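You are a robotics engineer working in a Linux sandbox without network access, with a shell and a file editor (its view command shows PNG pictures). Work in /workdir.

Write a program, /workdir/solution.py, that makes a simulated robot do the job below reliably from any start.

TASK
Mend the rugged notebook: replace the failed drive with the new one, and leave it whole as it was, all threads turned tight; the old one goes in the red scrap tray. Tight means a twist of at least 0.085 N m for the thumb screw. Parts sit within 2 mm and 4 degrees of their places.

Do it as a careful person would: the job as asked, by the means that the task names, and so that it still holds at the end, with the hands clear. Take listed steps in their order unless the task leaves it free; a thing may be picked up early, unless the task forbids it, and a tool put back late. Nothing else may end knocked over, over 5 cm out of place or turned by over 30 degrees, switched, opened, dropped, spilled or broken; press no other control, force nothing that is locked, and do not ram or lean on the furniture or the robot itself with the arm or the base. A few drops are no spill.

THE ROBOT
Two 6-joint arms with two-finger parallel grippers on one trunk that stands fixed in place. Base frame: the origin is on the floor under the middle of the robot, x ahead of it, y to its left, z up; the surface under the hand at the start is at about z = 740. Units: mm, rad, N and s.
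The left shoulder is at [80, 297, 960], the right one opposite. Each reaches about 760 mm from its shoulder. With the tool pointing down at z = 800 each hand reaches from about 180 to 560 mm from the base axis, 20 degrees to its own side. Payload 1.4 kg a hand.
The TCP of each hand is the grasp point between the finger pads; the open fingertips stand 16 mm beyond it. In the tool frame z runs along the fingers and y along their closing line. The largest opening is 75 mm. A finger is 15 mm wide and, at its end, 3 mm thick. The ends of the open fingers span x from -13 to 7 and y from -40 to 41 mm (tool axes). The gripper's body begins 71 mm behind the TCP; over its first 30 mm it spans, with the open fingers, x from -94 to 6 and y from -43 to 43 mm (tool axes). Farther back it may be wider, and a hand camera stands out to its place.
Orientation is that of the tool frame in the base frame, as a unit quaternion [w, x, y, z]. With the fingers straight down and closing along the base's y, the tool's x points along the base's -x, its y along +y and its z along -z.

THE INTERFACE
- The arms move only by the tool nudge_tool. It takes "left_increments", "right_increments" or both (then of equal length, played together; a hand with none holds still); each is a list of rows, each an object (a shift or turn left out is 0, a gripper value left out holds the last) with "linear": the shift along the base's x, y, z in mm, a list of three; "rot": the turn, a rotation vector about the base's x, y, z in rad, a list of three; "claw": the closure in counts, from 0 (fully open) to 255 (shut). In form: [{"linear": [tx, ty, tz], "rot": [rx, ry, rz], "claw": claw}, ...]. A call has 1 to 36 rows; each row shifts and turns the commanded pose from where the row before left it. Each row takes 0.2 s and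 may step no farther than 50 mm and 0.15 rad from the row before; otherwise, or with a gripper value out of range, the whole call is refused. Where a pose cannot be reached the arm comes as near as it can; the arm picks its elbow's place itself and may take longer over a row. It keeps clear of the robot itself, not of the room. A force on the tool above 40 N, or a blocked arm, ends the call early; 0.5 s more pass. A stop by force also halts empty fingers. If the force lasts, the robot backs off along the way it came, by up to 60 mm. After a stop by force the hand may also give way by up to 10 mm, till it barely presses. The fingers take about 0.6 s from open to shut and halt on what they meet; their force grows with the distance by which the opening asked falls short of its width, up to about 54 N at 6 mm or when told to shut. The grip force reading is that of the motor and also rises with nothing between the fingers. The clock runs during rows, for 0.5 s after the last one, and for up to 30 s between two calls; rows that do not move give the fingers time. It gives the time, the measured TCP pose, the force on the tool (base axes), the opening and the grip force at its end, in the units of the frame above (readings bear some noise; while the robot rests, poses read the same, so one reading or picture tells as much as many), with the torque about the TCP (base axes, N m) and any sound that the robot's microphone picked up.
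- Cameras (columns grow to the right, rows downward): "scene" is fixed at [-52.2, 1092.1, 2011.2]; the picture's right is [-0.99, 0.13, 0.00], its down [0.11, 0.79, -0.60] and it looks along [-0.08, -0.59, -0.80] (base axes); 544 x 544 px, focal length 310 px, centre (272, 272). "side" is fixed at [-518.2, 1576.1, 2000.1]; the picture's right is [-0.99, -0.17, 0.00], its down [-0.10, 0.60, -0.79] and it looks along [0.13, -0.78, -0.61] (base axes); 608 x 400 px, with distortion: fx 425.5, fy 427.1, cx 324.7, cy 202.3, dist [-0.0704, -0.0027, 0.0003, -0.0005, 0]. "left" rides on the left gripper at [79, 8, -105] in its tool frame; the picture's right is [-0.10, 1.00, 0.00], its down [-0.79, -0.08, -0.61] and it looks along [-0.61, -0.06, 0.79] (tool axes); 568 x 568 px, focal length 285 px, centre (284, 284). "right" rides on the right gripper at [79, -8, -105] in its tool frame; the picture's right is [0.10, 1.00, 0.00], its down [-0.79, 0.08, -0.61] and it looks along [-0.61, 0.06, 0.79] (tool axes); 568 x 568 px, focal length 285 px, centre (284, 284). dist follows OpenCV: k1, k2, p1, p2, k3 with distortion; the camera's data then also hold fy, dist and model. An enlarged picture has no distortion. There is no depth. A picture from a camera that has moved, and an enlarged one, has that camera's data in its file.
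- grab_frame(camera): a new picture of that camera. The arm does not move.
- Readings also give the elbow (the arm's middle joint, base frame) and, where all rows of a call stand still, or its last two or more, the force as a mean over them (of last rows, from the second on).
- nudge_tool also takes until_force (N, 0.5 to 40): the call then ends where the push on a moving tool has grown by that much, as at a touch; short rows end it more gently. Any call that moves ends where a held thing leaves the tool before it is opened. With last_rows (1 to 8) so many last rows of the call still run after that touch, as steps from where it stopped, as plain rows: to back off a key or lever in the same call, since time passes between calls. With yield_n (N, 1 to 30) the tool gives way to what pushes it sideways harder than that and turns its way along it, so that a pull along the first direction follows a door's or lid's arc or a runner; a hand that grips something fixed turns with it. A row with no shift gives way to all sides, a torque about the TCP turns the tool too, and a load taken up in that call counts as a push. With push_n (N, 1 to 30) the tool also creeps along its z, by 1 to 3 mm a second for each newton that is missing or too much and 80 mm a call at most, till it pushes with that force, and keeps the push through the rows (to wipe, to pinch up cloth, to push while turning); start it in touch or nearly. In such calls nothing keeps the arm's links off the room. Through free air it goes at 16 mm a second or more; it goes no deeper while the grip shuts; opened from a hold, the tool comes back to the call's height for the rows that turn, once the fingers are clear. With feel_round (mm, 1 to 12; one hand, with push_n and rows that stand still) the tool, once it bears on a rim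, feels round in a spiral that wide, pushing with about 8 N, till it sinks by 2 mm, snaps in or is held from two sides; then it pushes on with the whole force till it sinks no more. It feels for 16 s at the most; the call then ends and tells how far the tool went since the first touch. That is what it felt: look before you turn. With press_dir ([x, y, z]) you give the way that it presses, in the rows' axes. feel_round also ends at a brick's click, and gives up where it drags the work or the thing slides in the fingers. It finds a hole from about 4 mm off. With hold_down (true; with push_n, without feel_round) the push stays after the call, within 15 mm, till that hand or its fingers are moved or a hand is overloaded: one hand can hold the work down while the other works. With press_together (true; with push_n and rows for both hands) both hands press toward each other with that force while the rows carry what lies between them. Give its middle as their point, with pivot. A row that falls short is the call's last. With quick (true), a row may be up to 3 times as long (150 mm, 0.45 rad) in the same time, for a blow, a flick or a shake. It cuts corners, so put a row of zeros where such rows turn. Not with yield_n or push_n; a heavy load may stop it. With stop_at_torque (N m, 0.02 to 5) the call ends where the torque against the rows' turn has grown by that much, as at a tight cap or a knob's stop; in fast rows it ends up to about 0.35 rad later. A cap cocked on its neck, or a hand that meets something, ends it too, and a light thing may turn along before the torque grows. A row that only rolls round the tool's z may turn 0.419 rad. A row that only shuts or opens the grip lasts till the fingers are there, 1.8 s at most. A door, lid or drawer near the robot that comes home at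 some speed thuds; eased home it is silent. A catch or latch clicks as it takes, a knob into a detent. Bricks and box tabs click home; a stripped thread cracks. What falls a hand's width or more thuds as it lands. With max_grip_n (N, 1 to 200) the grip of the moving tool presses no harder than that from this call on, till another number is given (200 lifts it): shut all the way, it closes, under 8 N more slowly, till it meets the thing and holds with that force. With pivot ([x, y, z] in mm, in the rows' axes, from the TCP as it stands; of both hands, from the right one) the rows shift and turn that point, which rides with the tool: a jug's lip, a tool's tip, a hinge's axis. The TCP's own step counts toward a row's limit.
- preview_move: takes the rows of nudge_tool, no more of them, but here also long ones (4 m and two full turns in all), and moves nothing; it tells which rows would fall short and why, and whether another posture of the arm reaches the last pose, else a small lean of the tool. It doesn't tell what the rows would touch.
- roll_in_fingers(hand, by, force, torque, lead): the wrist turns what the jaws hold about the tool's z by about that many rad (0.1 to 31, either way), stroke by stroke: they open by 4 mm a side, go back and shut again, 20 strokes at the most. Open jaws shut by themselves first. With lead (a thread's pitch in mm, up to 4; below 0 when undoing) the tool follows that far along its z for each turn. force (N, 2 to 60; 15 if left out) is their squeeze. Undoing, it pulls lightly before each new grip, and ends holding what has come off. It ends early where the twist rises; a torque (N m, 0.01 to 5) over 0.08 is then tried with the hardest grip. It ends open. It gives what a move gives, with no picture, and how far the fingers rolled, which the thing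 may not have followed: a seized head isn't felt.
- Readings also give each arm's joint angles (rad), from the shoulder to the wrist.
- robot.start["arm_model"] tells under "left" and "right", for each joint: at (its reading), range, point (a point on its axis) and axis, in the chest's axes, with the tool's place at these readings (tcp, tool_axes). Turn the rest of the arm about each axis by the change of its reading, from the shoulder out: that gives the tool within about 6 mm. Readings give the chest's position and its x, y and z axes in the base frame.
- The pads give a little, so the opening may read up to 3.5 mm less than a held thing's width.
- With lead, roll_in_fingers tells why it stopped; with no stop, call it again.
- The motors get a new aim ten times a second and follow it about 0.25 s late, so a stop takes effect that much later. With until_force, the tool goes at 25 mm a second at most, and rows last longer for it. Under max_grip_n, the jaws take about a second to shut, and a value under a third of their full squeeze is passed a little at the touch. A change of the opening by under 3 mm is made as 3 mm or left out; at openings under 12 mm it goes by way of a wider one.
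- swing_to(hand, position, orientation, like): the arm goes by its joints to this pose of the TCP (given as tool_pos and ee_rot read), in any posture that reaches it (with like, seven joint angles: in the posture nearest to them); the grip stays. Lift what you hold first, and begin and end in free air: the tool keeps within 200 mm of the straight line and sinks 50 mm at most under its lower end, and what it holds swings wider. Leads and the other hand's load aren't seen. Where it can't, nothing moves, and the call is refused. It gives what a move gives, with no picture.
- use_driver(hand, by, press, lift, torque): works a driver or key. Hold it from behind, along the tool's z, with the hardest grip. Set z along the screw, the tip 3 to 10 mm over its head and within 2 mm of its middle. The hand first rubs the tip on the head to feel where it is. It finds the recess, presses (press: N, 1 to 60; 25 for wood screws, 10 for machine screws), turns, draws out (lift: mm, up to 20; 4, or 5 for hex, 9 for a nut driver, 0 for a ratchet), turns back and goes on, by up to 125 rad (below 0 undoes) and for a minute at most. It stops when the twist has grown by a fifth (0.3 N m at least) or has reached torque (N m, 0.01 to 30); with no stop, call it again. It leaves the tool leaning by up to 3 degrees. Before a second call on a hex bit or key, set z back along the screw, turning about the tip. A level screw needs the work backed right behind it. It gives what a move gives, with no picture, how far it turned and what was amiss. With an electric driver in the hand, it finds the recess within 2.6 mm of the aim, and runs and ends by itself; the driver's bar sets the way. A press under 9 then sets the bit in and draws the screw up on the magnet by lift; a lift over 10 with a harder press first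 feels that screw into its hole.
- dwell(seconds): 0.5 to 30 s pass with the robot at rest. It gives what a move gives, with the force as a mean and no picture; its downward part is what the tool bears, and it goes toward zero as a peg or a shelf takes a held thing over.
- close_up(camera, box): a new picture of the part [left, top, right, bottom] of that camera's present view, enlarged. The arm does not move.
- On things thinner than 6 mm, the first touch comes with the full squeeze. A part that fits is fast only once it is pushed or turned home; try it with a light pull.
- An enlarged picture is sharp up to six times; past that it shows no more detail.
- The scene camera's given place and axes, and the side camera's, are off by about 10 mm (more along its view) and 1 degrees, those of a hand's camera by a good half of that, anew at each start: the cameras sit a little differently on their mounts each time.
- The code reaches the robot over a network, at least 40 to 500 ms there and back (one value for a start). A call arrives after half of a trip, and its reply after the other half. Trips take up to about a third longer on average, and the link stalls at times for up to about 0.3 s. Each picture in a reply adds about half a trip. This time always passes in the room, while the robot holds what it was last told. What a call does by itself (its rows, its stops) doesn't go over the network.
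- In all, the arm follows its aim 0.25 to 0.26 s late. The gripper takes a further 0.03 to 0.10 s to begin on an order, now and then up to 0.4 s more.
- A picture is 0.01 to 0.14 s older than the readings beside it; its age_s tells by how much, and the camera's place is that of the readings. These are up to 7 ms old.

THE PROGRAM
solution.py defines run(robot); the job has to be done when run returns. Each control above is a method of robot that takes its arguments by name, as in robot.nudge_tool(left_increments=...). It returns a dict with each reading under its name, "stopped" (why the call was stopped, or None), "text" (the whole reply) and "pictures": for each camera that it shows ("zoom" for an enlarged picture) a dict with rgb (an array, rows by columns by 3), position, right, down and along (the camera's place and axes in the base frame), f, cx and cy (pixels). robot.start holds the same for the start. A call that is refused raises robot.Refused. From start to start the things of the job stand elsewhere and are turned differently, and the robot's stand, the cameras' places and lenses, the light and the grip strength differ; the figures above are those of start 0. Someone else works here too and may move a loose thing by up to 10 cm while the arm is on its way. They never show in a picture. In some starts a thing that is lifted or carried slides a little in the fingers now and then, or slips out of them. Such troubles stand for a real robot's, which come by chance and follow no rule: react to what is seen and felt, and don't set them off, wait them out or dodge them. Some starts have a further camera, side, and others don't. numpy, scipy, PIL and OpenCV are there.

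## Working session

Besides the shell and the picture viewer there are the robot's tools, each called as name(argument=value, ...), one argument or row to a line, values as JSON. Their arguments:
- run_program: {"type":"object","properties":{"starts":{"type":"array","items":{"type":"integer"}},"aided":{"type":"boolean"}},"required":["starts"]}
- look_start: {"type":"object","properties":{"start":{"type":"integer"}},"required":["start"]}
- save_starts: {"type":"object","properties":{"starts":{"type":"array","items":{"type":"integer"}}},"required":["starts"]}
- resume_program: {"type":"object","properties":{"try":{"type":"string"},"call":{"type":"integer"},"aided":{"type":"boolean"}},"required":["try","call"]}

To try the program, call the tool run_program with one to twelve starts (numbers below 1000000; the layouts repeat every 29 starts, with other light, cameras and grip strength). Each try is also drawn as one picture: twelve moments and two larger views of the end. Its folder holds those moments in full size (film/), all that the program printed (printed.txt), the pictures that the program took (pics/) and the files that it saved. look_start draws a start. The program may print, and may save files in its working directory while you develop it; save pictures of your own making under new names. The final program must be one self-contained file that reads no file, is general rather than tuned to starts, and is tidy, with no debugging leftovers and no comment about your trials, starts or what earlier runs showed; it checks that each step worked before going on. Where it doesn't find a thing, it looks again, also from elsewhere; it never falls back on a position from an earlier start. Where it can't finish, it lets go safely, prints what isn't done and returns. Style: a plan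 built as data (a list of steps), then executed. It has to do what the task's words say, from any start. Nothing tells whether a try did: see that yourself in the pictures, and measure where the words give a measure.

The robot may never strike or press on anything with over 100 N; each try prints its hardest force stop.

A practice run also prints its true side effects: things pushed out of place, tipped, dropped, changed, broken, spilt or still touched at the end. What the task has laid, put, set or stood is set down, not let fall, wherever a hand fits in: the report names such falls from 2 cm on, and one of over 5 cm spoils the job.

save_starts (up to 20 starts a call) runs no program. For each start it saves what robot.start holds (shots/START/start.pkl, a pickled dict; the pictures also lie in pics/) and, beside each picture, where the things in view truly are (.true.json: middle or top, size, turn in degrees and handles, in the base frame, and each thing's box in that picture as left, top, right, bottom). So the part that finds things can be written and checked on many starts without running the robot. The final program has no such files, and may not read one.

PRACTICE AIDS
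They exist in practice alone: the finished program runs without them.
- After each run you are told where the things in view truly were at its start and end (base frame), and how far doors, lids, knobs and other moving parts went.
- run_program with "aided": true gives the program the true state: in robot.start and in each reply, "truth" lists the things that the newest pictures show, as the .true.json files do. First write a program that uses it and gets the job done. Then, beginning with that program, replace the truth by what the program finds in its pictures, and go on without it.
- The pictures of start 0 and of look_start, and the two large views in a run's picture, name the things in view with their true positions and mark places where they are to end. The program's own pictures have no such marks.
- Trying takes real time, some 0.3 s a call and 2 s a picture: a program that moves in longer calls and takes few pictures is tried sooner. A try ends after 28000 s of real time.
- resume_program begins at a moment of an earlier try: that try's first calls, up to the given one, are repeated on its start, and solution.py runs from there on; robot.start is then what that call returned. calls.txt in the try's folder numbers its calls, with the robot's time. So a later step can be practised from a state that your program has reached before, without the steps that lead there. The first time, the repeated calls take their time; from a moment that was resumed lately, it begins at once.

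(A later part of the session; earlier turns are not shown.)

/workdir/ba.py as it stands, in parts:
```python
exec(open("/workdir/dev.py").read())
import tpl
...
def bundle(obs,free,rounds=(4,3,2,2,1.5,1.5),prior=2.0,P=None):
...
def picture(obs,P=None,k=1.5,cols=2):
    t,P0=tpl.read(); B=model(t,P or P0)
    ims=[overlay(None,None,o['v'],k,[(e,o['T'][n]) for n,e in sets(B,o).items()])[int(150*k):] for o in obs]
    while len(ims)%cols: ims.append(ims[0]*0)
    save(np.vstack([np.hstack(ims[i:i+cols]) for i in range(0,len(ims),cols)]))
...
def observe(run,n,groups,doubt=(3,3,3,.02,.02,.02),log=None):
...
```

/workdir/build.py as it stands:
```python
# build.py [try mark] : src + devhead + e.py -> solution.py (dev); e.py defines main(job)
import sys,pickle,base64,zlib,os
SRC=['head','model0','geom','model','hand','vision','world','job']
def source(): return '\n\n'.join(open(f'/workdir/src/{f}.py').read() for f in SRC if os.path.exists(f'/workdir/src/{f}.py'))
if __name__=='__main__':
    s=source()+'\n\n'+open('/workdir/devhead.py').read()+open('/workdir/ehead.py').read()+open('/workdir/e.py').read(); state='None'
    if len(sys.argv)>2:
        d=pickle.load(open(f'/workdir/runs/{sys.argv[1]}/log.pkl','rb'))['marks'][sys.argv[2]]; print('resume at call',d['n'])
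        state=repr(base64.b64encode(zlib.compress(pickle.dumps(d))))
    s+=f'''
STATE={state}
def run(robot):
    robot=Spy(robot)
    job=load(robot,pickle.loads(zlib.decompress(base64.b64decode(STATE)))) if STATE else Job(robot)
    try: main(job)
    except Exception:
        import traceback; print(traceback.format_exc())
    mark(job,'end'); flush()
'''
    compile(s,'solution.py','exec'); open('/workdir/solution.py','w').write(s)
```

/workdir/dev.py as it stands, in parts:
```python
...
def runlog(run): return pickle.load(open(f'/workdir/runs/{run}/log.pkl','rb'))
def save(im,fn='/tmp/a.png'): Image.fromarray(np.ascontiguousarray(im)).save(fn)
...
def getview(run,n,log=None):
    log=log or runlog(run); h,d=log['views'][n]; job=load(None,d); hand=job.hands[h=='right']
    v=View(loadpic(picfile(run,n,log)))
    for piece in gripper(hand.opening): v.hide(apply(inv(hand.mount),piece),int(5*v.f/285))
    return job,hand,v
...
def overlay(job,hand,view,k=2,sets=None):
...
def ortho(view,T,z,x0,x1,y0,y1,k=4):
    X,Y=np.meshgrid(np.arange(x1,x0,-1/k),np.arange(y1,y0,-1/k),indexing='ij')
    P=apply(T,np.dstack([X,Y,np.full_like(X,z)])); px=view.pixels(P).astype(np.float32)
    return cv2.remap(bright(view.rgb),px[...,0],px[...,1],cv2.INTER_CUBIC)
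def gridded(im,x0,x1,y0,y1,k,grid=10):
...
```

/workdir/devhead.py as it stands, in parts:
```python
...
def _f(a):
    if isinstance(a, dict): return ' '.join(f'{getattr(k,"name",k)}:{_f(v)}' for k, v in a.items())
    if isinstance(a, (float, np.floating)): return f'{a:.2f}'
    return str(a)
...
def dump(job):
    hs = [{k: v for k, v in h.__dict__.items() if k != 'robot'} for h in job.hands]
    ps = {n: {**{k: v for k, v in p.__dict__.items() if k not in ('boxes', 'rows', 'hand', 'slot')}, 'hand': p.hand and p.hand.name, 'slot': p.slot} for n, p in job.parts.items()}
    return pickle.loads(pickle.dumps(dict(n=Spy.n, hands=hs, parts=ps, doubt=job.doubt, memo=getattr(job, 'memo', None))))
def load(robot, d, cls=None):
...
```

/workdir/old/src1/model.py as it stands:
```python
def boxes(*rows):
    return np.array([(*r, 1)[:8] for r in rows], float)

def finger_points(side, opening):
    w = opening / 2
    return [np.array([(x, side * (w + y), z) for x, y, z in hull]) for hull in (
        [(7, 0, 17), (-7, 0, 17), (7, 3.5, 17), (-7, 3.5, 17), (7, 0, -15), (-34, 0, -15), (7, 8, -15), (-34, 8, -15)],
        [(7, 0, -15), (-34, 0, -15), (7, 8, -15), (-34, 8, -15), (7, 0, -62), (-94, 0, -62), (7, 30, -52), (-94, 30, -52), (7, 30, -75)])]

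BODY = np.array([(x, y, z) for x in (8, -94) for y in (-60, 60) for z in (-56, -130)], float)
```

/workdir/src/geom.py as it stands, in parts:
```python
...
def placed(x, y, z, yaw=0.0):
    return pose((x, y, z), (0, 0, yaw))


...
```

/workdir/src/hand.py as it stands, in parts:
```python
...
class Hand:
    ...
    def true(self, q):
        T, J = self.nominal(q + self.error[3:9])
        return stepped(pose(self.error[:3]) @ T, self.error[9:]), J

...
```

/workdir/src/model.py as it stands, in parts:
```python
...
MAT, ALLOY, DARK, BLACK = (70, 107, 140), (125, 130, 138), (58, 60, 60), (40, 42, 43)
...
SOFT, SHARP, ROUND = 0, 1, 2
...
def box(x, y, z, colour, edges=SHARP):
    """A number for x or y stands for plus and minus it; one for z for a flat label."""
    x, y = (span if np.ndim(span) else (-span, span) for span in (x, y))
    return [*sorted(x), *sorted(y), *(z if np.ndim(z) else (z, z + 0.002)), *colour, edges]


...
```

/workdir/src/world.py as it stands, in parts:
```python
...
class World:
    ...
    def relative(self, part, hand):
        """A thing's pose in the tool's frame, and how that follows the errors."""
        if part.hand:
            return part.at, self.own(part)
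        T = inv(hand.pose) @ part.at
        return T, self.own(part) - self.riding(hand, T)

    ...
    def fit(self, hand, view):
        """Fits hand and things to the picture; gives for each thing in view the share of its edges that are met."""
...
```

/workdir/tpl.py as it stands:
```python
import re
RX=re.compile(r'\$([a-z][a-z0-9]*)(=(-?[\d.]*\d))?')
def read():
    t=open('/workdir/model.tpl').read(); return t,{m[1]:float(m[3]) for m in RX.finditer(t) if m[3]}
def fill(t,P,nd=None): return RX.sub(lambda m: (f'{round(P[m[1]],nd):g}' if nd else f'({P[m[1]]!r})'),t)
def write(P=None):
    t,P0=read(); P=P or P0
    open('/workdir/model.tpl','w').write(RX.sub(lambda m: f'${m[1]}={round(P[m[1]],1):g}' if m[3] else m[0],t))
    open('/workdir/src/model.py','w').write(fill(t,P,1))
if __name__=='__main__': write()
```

```bash
cd /workdir && cat > lay.py <<'EOF'
import json,glob
LAY={}
for s in range(29):
    th={}
    for f in glob.glob(f'/workdir/shots/{s}/pics/*.true.json')+glob.glob(f'/workdir/shots/{s}/*.true.json'):
        d=json.load(open(f)); d=d if isinstance(d,list) else d.get('things',d)
        for t in d:
            if 'centre' in t or 'middle' in t: th[t['name']]=t
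    LAY[s]=th
if __name__=='__main__':
    for s,th in LAY.items():
        g=lambda n:(*th[n].get('centre',th[n].get('middle'))[:2],th[n].get('yaw',th[n].get('turn'))) if n in th else None
        print(s,g('rugged notebook'),g('drive'),g('red scrap tray'),g('screw block'))
EOF
python lay.py; ls shots/1 shots/1/pics; sed -n 1,60p runs/024_start1/printed.txt | cut -c1-220
```

```text
0 (535.0, 215.0, -90.0) (396.0, -91.0, -44.0) (639.0, -67.0, -78.0) (510.0, -50.0, -90.0)
1 (435.0, 165.0, -90.0) (290.0, -130.0, -110.0) (548.0, -148.0, -107.0) (410.0, -100.0, -90.0)
2 (485.0, 115.0, -90.0) (334.0, -162.0, -56.0) (559.0, -190.0, -90.0) (460.0, -150.0, -90.0)
3 (485.0, 165.0, -90.0) (346.0, -85.0, -114.0) (561.0, -163.0, -86.0) (460.0, -100.0, -90.0)
4 (535.0, 215.0, -90.0) (376.0, -40.0, 77.0) None (510.0, -50.0, -90.0)
5 (435.0, 165.0, -90.0) (295.0, -132.0, 125.0) (585.0, -131.0, -91.0) (410.0, -100.0, -90.0)
6 (435.0, 165.0, -90.0) (299.0, -145.0, 43.0) (515.0, -141.0, -90.0) (410.0, -100.0, -90.0)
7 (435.0, 165.0, -90.0) (293.0, -140.0, -137.0) (523.0, -141.0, -91.0) (410.0, -100.0, -90.0)
8 (435.0, 165.0, -90.0) (288.0, -136.0, -50.0) (505.0, -156.0, -87.0) (410.0, -100.0, -90.0)
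9 (485.0, 115.0, -90.0) (347.0, -133.0, -144.0) (563.0, -167.0, -93.0) (460.0, -150.0, -90.0)
10 (435.0, 165.0, -90.0) (294.0, -178.0, 24.0) (564.0, -108.0, -93.0) (410.0, -100.0, -90.0)
11 (485.0, 215.0, -90.0) (354.0, -87.0, 37.0) (578.0, -58.0, -100.0) (460.0, -50.0, -90.0)
12 None (347.0, -211.0, -155.0) (567.0, -201.0, -76.0) (460.0, -150.0, -90.0)
13 (385.0, 215.0, -90.0) (237.0, -125.0, 110.0) (474.0, -65.0, -86.0) (360.0, -50.0, -90.0)
14 (435.0, 165.0, -90.0) (293.0, -130.0, 171.0) (568.0, -120.0, -101.0) (410.0, -100.0, -90.0)
15 (485.0, 215.0, -90.0) (348.0, -54.0, -130.0) (577.0, -106.0, -86.0) (460.0, -50.0, -90.0)
16 (485.0, 115.0, -90.0) (377.0, -146.0, -95.0) (599.0, -180.0, -88.0) (460.0, -150.0, -90.0)
17 (535.0, 215.0, -90.0) (395.0, -127.0, -45.0) None (510.0, -50.0, -90.0)
18 (435.0, 165.0, -90.0) (301.0, -136.0, 11.0) (516.0, -148.0, -93.0) (410.0, -100.0, -90.0)
19 (485.0, 115.0, -90.0) (329.0, -221.0, 6.0) (560.0, -173.0, -89.0) (460.0, -150.0, -90.0)
20 (485.0, 115.0, -90.0) (352.0, -198.0, 106.0) None (460.0, -150.0, -90.0)
21 (485.0, 115.0, -90.0) (326.0, -132.0, 58.0) None (460.0, -150.0, -90.0)
22 (435.0, 165.0, -90.0) (302.0, -78.0, -25.0) (560.0, -120.0, -93.0) (410.0, -100.0, -90.0)
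23 (435.0, 165.0, -90.0) (306.0, -73.0, 133.0) (567.0, -141.0, -89.0) (410.0, -100.0, -90.0)
24 (485.0, 115.0, -90.0) (364.0, -168.0, 123.0) (565.0, -175.0, -96.0) (460.0, -150.0, -90.0)
25 (485.0, 115.0, -90.0) (360.0, -158.0, -99.0) (565.0, -200.0, -98.0) (460.0, -150.0, -90.0)
26 (435.0, 165.0, -90.0) (326.0, -104.0, -100.0) (546.0, -146.0, -84.0) (410.0, -100.0, -90.0)
27 (435.0, 165.0, -90.0) (297.0, -69.0, 143.0) (509.0, -157.0, -84.0) (410.0, -100.0, -90.0)
28 None (352.0, -206.0, 27.0) (561.0, -150.0, -97.0) (460.0, -150.0, -90.0)
shots/1:
pics
start.pkl

shots/1/pics:
000_left.json
000_left.png
000_left.true.json
000_right.json
000_right.png
000_right.true.json
000_scene.json
000_scene.png
000_scene.true.json
000_side.json
000_side.png
000_side.true.json
[401] look notebook:0.64
[408] look notebook:0.65
[411] look notebook:0.69
[411] 3.90 [ 3.69 -1.76  0.58]
[413] look notebook:0.69
[413] 5 [ 0.74 -0.43  6.87] [ 0.41 -0.21 -1.05] [([462.0, 118.0, 779.0], -90.0, 1)] [([462.0, 172.0, 781.0], 147.0, 1)]
[415] look notebook:0.66
[415] 10 [-0.08 -0.89  6.6 ] [ 5.19 -2.93 -0.67] [([461.0, 117.0, 778.0], -90.0, 0)] [([461.0, 172.0, 780.0], 147.0, 0)]
[417] look notebook:0.67
[417] 20 [-1.51  0.56 16.71] [-0.6   0.61 -2.49] [([459.0, 119.0, 788.0], -90.0, 1)] [([460.0, 174.0, 791.0], 147.0, 1)]
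[419] look notebook:0.59
[419] 50 [-0.71 -0.11 49.48] [-0.69  0.74 -1.77] [([460.0, 118.0, 821.0], -90.0, 0)] [([460.0, 173.0, 823.0], 147.0, 0)]
[421] look notebook:0.69 cover:0.85 battery:0.74
[423] look notebook:0.62 cover:0.95
[424] EXTRA left hand out of reach, approached as far as the arm can:row 8 (row 8: the arm would meet the robot's body; short by 5.0 mm and 0.017 rad)
[427] look notebook:0.60 cover:0.99
[427] [([304.0, 217.0, 770.0], -90.0, 34)] [([302.0, 271.0, 771.0], 142.0, 34), ([516.0, 378.0, 747.0], 14.0, 37)]
[429] look notebook:0.44 cover:0.99 battery:0.74
[431] look notebook:0.59
[433] look notebook:0.62 cover:0.97 battery:0.76
[435] look notebook:0.64
[437] look notebook:0.77
[439] look notebook:0.59 battery:0.82
[439] == mark caddy out
[441] look notebook:0.78
[448] look notebook:0.82
[451] look notebook:0.83
[451] 4.20 [ 2.59 -0.68  0.  ]
[453] look notebook:0.69
[453] 5 [-0.1   0.89  0.31] [-2.13  1.13 -8.33] [([461.0, 105.0, 771.0], -90.0, 0)]
[455] look notebook:0.36
[455] 10 [-0.99  1.12  1.58] [ -4.4    1.85 -11.5 ] [([461.0, 105.0, 772.0], -90.0, 0)]
[457] look notebook:0.20
[457] 15 [-1.5   1.19  3.31] [ -3.46   2.62 -13.04] [([460.0, 105.0, 773.0], -90.0, 0)]
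[459] look notebook:0.17
[459] 20 [-1.21  0.96  5.03] [ -0.84   1.19 -14.75] [([460.0, 105.0, 774.0], -90.0, 1)]
[461] look notebook:0.08
[461] 25 [-1.38  1.1   7.98] [  3.19  -0.79 -14.71] [([460.0, 105.0, 777.0], -90.0, 2)]
[463] look notebook:0.13
[463] 30 [-1.57  2.07 17.72] [  6.67  -1.32 -14.83] [([460.0, 106.0, 786.0], -90.0, 4)]
[465] look notebook:0.09
[465] 50 [-5.28  4.02 38.01] [  1.11   1.52 -15.55] [([457.0, 107.0, 805.0], -91.0, 10)]
[467] look notebook:0.10
[468] STOP stopped in row 8 (left hand): the held thing left the tool; the commanded pose is now the measured one
[469] look notebook:0.11
[470] STOP stopped in row 13 (left hand): the force on the tool passed its limit at 44 N (the readings are from after the stop); the commanded pose is now the me
[473] look notebook:0.18
[473] [([321.0, 60.0, 783.0], -128.0, 3)]
[475] look notebook:0.14 cover:0.97
[477] look notebook:0.14
[479] look notebook:0.19
[481] look notebook:0.27
[483] look notebook:0.10
[485] look notebook:0.19 battery:0.00
[487] look notebook:0.25 cover:0.09
[489] look notebook:0.07
[491] look notebook:0.32 cover:0.53 battery:0.25
[491] == mark end
```

```bash
cd /workdir && sed -n '/^def last/,/^STATE/p' runs/025_start1/solution.py | cut -c1-260 | head -40; cut -c1-200 runs/025_start1/printed.txt | head -40; sed -n '/^def flush/,/^STATE/p' runs/014_start1/solution.py | cut -c1-260 | head -40
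```

```text
def last(): return Spy.log[-1][3]
def truth(name): return [(t['centre'],t['yaw'],t['tilt']) for t in last().get('truth',[]) if t['name']==name and 'centre' in t]
def rows_to(H,T):
    q,miss=H.solve(T); d=gap(H.nominal(q)[0],H.aim); return {'linear':list(d[:3]),'rot':list(d[3:])},miss
def main(job):
    L,R=job.hands; P=job.parts; nb=P['notebook']
    L.travel(nb.at@pointing((-20,120,150),0,.25))
    job.calibrate(R)
    R.travel(pointing((300,-200,960),.6,.25),200); job.look(R)
    R.travel(nb.at@pointing((-110,-170,130),.8,.35)); job.look(R)
    R.travel(nb.at@pointing((-60,-140,100),.8,.6)); job.look(R)
    for c in ((290,-130),(548,-148)):
        for d,h,yaw,tilt in ((30,130,.6,.25),(20,60,.6,.25),(20,60,-.8,.25),(20,60,1.9,.25)):
            T=pointing((c[0]+d*np.cos(yaw)-(60 if c[0]>500 else 0),c[1]+d*np.sin(yaw),740+h+(20 if c[0]>500 else 0)),yaw,tilt); R.travel(T); job.look(R); note(truth('drive'),truth('red scrap tray'))
    R.travel(nb.at@pointing((-130,-240,130),.8,.35)); job.look(R)
    mark(job,'right')
    first=True
    for name,TL in (('drive-90',nb.at@pinching((26.5,-60,32),-np.pi/2,.25)),('drive0',nb.at@pinching((26.5,-60,32),0,.25)),('battery',nb.at@pinching((-72,0,47.8),-np.pi/2,.25))):
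        for tilt in (.5,.7,.9):
            out=[]
            for xh in (-60,-35,-10):
                for yaw in (.4,.8,1.2):
                    a,_=rows_to(L,TL); b,miss=rows_to(R,nb.at@pinching((xh,-134,47.6),yaw,tilt))
                    r=job.robot.preview_move(left_increments=[a,{'linear':[0,0,0]}],right_increments=[{'linear':[0,0,0]},b])
                    if first: print({k:v for k,v in r.items() if k!='pictures'}); first=False
                    import re; m=re.findall(r'short by ([\d.]+) mm',r['text']); out.append(m[-1] if m else 'ok')
            note(name,tilt,out)
    print(r['text'])

STATE=b'eJztfXk8Vd33PzJVMhTSJJlTScjc2TeaSSKFKGTOlKFkChmiK+ISkdIoUT2SIXX2VSqpNKCoDEXKEKEoJd+ba/WZqt/j8/r5Pt/n9bL+cF/n3HOPdfZeZ++1117r/Q5iT/iUxjIkATRZKqsrbW0+K5XDwcrVxpNmQZP9fpLd1crFlkZld7a182J8eDra2NJ0WansvrYebjSqsKu3i/tu+a3b3Dxs5V28nb0crTw8rHbTqDxbPWy3ubl6enl4
[449] look notebook:0.51 battery:0.29
[451] look notebook:0.38 cover:0.00 battery:0.32
[453] look notebook:0.35 battery:0.23
[455] look notebook:0.47 battery:0.16
[455] [([290.0, -130.0, 750.0], -110.0, 0)] [([548.0, -148.0, 752.0], -107.0, 0)]
[457] look notebook:0.54 battery:0.24
[457] [([290.0, -130.0, 750.0], -110.0, 0)] [([548.0, -148.0, 752.0], -107.0, 0)]
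[459] look 
[459] [([290.0, -130.0, 750.0], -110.0, 0)] [([548.0, -148.0, 752.0], -107.0, 0)]
[461] look notebook:0.42 battery:0.26
[461] [([292.0, -125.0, 750.0], -110.0, 0)] [([548.0, -148.0, 752.0], -107.0, 0)]
[463] look notebook:0.45 cover:0.09
[463] [([293.0, -124.0, 750.0], -110.0, 0)] [([548.0, -148.0, 752.0], -107.0, 0)]
[465] look notebook:0.84
[465] [([293.0, -124.0, 750.0], -110.0, 0)] [([548.0, -148.0, 752.0], -107.0, 0)]
[467] look 
[467] [([293.0, -124.0, 750.0], -110.0, 0)] [([548.0, -148.0, 752.0], -107.0, 0)]
[469] look 
[469] [([293.0, -124.0, 750.0], -110.0, 0)] [([548.0, -148.0, 752.0], -107.0, 0)]
[471] look notebook:0.47 battery:0.62
[471] == mark right
[472] EXTRA every row is in reach:
{'stopped': None, 'text': 'every row is in reach', 'every row is in reach': '', 'truth': [{'name': 'steel caddy', 'centre': [304.0, 217.0, 770.0], 'size': [126.0, 77.0, 21.0], 'yaw': -90.0, 'tilt': 34
[473] EXTRA every row is in reach:
[474] EXTRA every row is in reach:
[480] drive-90 0.50 ['ok', 'ok', 'ok', '22.0', '14.0', '12.0', '45.0', '37.0', '29.0']
[481] EXTRA every row is in reach:
[482] EXTRA every row is in reach:
[483] EXTRA every row is in reach:
[484] EXTRA every row is in reach:
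[485] EXTRA every row is in reach:
[486] EXTRA every row is in reach:
[487] EXTRA every row is in reach:
[488] EXTRA every row is in reach:
[489] EXTRA every row is in reach:
[489] drive-90 0.70 ['ok', 'ok', 'ok', 'ok', 'ok', 'ok', 'ok', 'ok', 'ok']
[490] EXTRA every row is in reach:
[491] EXTRA every row is in reach:
[492] EXTRA every row is in reach:
[493] EXTRA every row is in reach:
def flush(): pickle.dump(dict(log=Spy.log, marks=MARKS, views=VIEWS), open('log.pkl', 'wb'))
DEG=np.array([1,1,1,57.3,57.3,57.3])
def main(job):
    L,R=job.hands; P=job.parts; B=P['battery']
    L.lag[1]=FRICTION
    G=pinching((0,0,19.8),-np.pi/2,.25)
    L.travel(raised(B.at@G,25),opening=64); job.look(L)
    L.drive(L.line(raised(B.at@G,11),40),still=1); note('settle',L.settle(raised(B.at@G,11),1.0,60))
    L.press(B.at@G,2); note('touch',gap(L.pose,B.at@G)*DEG,L.force); job.look(L); note('touch',gap(L.pose,B.at@G)*DEG,L.force)
    L.jaws(0); note('shut',L.opening,gap(L.pose,B.at@G)*DEG,L.force); job.look(L); note('shut',L.opening,gap(L.pose,B.at@G)*DEG)
    mark(job,'gripped'); job.attach(B,L)
    q=L.links; T=L.pose
    for F in range(3,34,3):
        L.drive([q,q],[DOWNWARD*(1.5-F),-DOWNWARD*F],still=1); note(F,gap(L.pose,T)*DEG,L.force,L.opening)
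        if gap(L.pose,T)[2]>12: break
    job.look(L)

STATE=b'eJztfHk4VV37v8xF0qhUGpQklZAo7bVNKTJLg3kewtExk4gMiSSnHtKARxmTJinsJalUkjI1qRAqylCPEPnKcftdv/d93l7ve12/y9fvcv9x9rXPntba97nX+tz3WZ9PAPuJOBeWIfNjiEZMcmaoT4/gsDN3tnJlGDNEf33H7mzuZM2IYHe0tnEb3LjaW1kz1CdFsPtY02mMiDnO7k4u3mtMLWl06zVO7o5u9uZ0urk3I4LXlG5tSXN2daO7
```

```bash
cd /workdir && cp -r src old/src2 && python - <<'EOF'
t=open('model.tpl').read()
t=t.replace('''box((-50, -12), (62, 112), $ch, DARK, SOFT),''','''
        *(box((-50, -14), (y, y + 2), $ch, (25, 26, 27), SOFT) for y in np.arange(62, 100, 4.5)),''').replace("BLACK), \n","BLACK),\n")
open('model.tpl','w').write(t)
EOF
python tpl.py && sed -n '/"cover": \[/,/"battery"/p' src/model.py; python - <<'EOF'
exec(open('/workdir/dev.py').read())
L=runlog('022_start1'); print(sorted(L['views']))
for l in L['log'][:3]: print(l[0],l[1],[k for k in l[3]])
import glob
for r in ['014_start1','015_start1','024_start1']:
    for l in runlog(r)['log']:
        if 'heard' in l[3] or l[3].get('stopped'): print(r,l[0],repr(l[3].get('heard')),l[3].get('stopped'))
EOF
```

```text
    "cover": [
        box(61.2, 118, (0, 3.6), DARK), box((-37.4, -15.1), (-99.8, -43.8), 3.6, WHITE),
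        box(5.8, 31.6, (3.6, 12.1), BLACK),
        *(box((-50, -14), (y, y + 2), 3.6, (25, 26, 27), SOFT) for y in np.arange(62, 100, 4.5)),
        *(disc(50, s * 88, 9, 3.6, BEIGE) for s in SIDES)],
    "battery": [
[269, 271, 274, 277, 279, 281, 283, 285, 287, 290, 292, 294, 297, 299, 302, 305, 308, 311, 314, 317, 320]
268 nudge_tool ['stopped', 'text', 'time_s', 'left_tool_pos', 'left_ee_rot', 'left_contact_force', 'left_mean force', 'left_torque', 'left_opening', 'left_grasp_force', 'left_joint angles', 'left_elbow', 'right_tool_pos', 'right_ee_rot', 'right_contact_force', 'right_mean force', 'right_torque', 'right_opening', 'right_grasp_force', 'right_joint angles', 'right_elbow', "left joints allow a turn about the tool's z of", 'chest position', 'chest axes', 'truth']
269 grab_frame ['stopped', 'text', 'taken', 'truth']
270 nudge_tool ['stopped', 'text', 'time_s', 'left_tool_pos', 'left_ee_rot', 'left_contact_force', 'left_mean force', 'left_torque', 'left_opening', 'left_grasp_force', 'left_joint angles', 'left_elbow', 'right_tool_pos', 'right_ee_rot', 'right_contact_force', 'right_mean force', 'right_torque', 'right_opening', 'right_grasp_force', 'right_joint angles', 'right_elbow', "left joints allow a turn about the tool's z of", 'chest position', 'chest axes', 'truth']
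014_start1 34 'pop' None
015_start1 29 'pop' None
024_start1 468 None stopped in row 8 (left hand): the held thing left the tool; the commanded pose is now the measured one
024_start1 470 None stopped in row 13 (left hand): the force on the tool passed its limit at 44 N (the readings are from after the stop); the commanded pose is now the measured one
```

```bash
cd /workdir && python - <<'EOF'
exec(open('/workdir/dev.py').read())
L=runlog('022_start1'); ims=[]
for n in (269,287):
    job,hand,v=getview('022_start1',n,L)
    C=job.parts['cover']; C.at=C.at@placed(0,0,-1)
    job.doubt[C.slot,C.slot]+=np.diag([1,1,1,1e-4,1e-4,1e-4])
    print(_f(job.fit(hand,v)))
    ims.append(overlay(job,hand,v,2)[200:])
    if n==269: o=gridded(ortho(v,inv(hand.mount)@job.relative(C,hand)[0],3.6,-70,70,20,125,6),-70,70,20,125,6)
im=np.hstack(ims); im=cv2.resize(im,None,fx=.7,fy=.7,interpolation=cv2.INTER_AREA)
o=cv2.resize(o,None,fx=im.shape[0]/o.shape[0],fy=im.shape[0]/o.shape[0])
save(np.hstack([im[:,:im.shape[1]],o[:im.shape[0]]]))
EOF
```

```text
notebook:0.71 cover:0.81
notebook:0.84 cover:0.71
```

View /tmp/a.png

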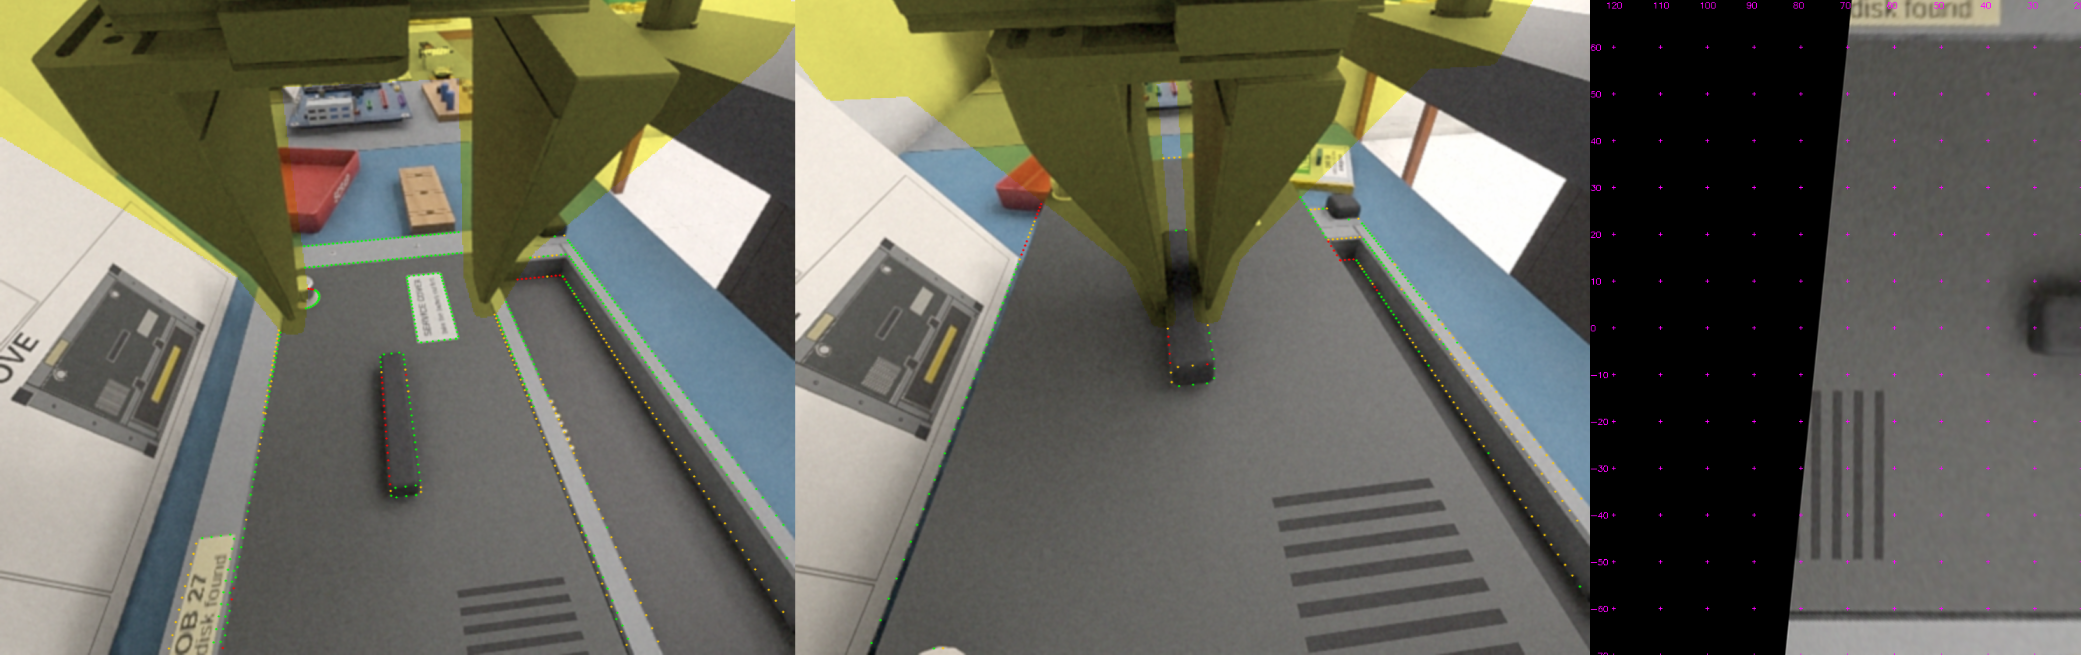

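```bash
cd /workdir && cat ba.py | cut -c1-240; python - <<'EOF'
import pickle
exec(open('/workdir/ba.py').read())
o=pickle.load(open('/tmp/obs3.pkl','rb')); print(type(o),len(o))
EOF
```

```text
exec(open("/workdir/dev.py").read())
import tpl
def model(t,P):
    g=dict(np=np,product=product,placed=placed); exec(tpl.fill(t,{k:float(v) for k,v in P.items()}),g)
    def boxes(names):
        if len(names)==1: return g['SHAPES'][names[0]]
        return np.vstack([g['shifted'](g['SHAPES'][n],g['SEATS'][n][:3,3] if n in g['SEATS'] else np.zeros(3)) for n in names])
    return boxes
def sets(B,o):
    scene=[(B(n),T) for n,T in o['T'].items()]
    return {n:Edges(o['v'],edge_points(B(n)),T,scene+[(B(('bench',)),T)]) for n,T in o['T'].items()}
def bundle(obs,free,rounds=(4,3,2,2,1.5,1.5),prior=2.0,P=None):
    t,P0=tpl.read(); P=dict(P or P0); groups={n for o in obs for n in o['T']}
    B=model(t,P); dB=[]
    for k in free:
        M=model(t,{**P,k:P[k]+.01}); dB.append({n:(M(n)-B(n))*100 for n in groups})
    for reach in rounds:
        B=model(t,P); keys=[(i,n) for i,o in enumerate(obs) for n in o['T']]; N=len(free)+6*len(keys); H=np.zeros((N,N)); g=np.zeros(N); tot=good=0
        for i,o in enumerate(obs):
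            o['met']=[]
            for n,e in sets(B,o).items():
                if len(e.points)<5: continue
                T=o['T'][n]; m,S=e.misses(T,reach); ok=np.isfinite(m); tot+=len(m); good+=(np.abs(m[ok])<.6).sum(); o['met'].append(round(float((np.abs(m[ok])<1).sum()/len(m)),2))
                own=e.owners.astype(int); bx=B(n); lo,hi=bx[own,0:6:2],bx[own,1:6:2]; fr=np.clip((e.points-lo)/np.maximum(hi-lo,1e-6),0,1)
                J=np.zeros((len(m),N))
                for j,d in enumerate(dB):
                    d=d[n][own]; J[:,j]=((d[:,0:6:2]*(1-fr)+d[:,1:6:2]*fr)*S[:,:3]).sum(1)
                c=len(free)+6*keys.index((i,n)); J[:,c:c+6]=S/[1,1,1,100,100,100]
                J,m=J[ok],m[ok]; w=1/(1+(m/(reach/3))**2)**2; H+=J.T*w@J; g+=J.T*w@m
        H+=np.diag(np.r_[np.full(len(free),1/prior**2),np.full(6*len(keys),.02)]); d=np.linalg.solve(H,g)
        for j,k in enumerate(free): P[k]+=d[j]
        for j,(i,n) in enumerate(keys): obs[i]['T'][n]=stepped(obs[i]['T'][n],d[len(free)+6*j:][:6]/[1,1,1,100,100,100])
        print(f'{good}/{tot}',end=' ')
    sd=np.sqrt(np.diag(inv(H))); print()
    if free: print(' '.join(f'{k}={P[k]:.1f}'+(f'({sd[j]:.1f})' if sd[j]>.25 else '') for j,k in enumerate(free)))
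    return P
def picture(obs,P=None,k=1.5,cols=2):
    t,P0=tpl.read(); B=model(t,P or P0)
    ims=[overlay(None,None,o['v'],k,[(e,o['T'][n]) for n,e in sets(B,o).items()])[int(150*k):] for o in obs]
    while len(ims)%cols: ims.append(ims[0]*0)
    save(np.vstack([np.hstack(ims[i:i+cols]) for i in range(0,len(ims),cols)]))
def colours(obs,P=None):
    t,P0=tpl.read(); B=model(t,P or P0); out={}
    for o in obs:
        v=o['v']; px=np.stack(np.meshgrid(np.arange(5,563,4.),np.arange(5,563,4.)),-1).reshape(-1,2); px=px[v.shows(px)]
        d,c=cast(v.rays(px),[(B(n),T) for n,T in o['T'].items()]+[(B(('bench',)),o['bench'])]); real=v.colours(px); ok=np.isfinite(c[:,0])&(d<330); c,real=c[ok],real[ok]
        gain=np.exp(np.median(np.log(real+1)-np.log(c),0))
        for u in np.unique(c,axis=0):
            w=(c==u).all(1)
            if w.sum()>8: out.setdefault(tuple(np.round(u).astype(int).tolist()),[]).append(np.median(real[w],0)/gain)
    for u,l in out.items(): print(u,len(l),np.round(np.median(l,0)).astype(int),end='; ')
def observe(run,n,groups,doubt=(3,3,3,.02,.02,.02),log=None):
    job,hand,v=getview(run,n,log); cam=inv(hand.mount)@inv(hand.pose); o=dict(v=v,name=(run,n),bench=cam@placed(0,0,BENCH),T={})
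    for names,T in groups.items(): o['T'][names]=cam@(T if T is not None else job.parts[names[0]].pose)
    t,P=tpl.read(); B=model(t,P)
    for _ in range(2):
        for nm,e in sets(B,o).items():
            if len(e.points)>10: o['T'][nm]=stepped(o['T'][nm],e.search(o['T'][nm],np.diag(np.square(doubt))))
        doubt=np.array(doubt)/3
    return o
<class 'list'> 29
```

```bash
cd /workdir && python - <<'EOF'
t=open('model.tpl').read()
t=t.replace("*(box((-50, -14), (y, y + 2), $ch, (25, 26, 27), SOFT) for y in np.arange(62, 100, 4.5)),","*(box(($vx0=-49.5, $vx1=-13.5), ($vy0=62 + $vp=4.5 * k, $vy1=64 + $vp * k), $ch, (32, 33, 34)) for k in range(8)),")
open('model.tpl','w').write(t)
exec(open('/workdir/ba.py').read())
o3=pickle.load(open('/tmp/obs3.pkl','rb'))
print([(o['name'],list(o['T'])) for o in o3 if any('cover' in n for n in o['T'])])
obs=[o for o in o3 if any('cover' in n for n in o['T'])]
L=runlog('022_start1')
extra=[observe('022_start1',n,{('cover',):None},(1.5,1.5,1.5,.01,.01,.01),L) for n in (283,285,287,290)]
P=bundle(obs+extra,['vx0','vx1','vy0','vy1','vp','hl','hw','hh'],rounds=(3,2,2,1.5))
print([o['met'] for o in obs+extra])
picture([obs[0],obs[-1],extra[1],extra[2]],P)
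pickle.dump(P,open('/tmp/P.pkl','wb'))
EOF
```

```text
[(('010_start1', 12), [('notebook', 'cover', 'battery', 'left screw', 'right screw')]), (('010_start1', 14), [('notebook', 'cover', 'battery', 'left screw', 'right screw')]), (('010_start1', 17), [('notebook', 'cover', 'battery', 'left screw', 'right screw')])]
2535/3461 2610/3455 2598/3449 2602/3449 
vx0=-49.5(2.0) vx1=-13.5(2.0) vy0=62.0 vy1=64.0 vp=4.5 hl=31.6 hw=5.8 hh=12.0
[[0.71], [0.92], [0.88], [0.78], [0.79], [0.7], [0.8]]
```

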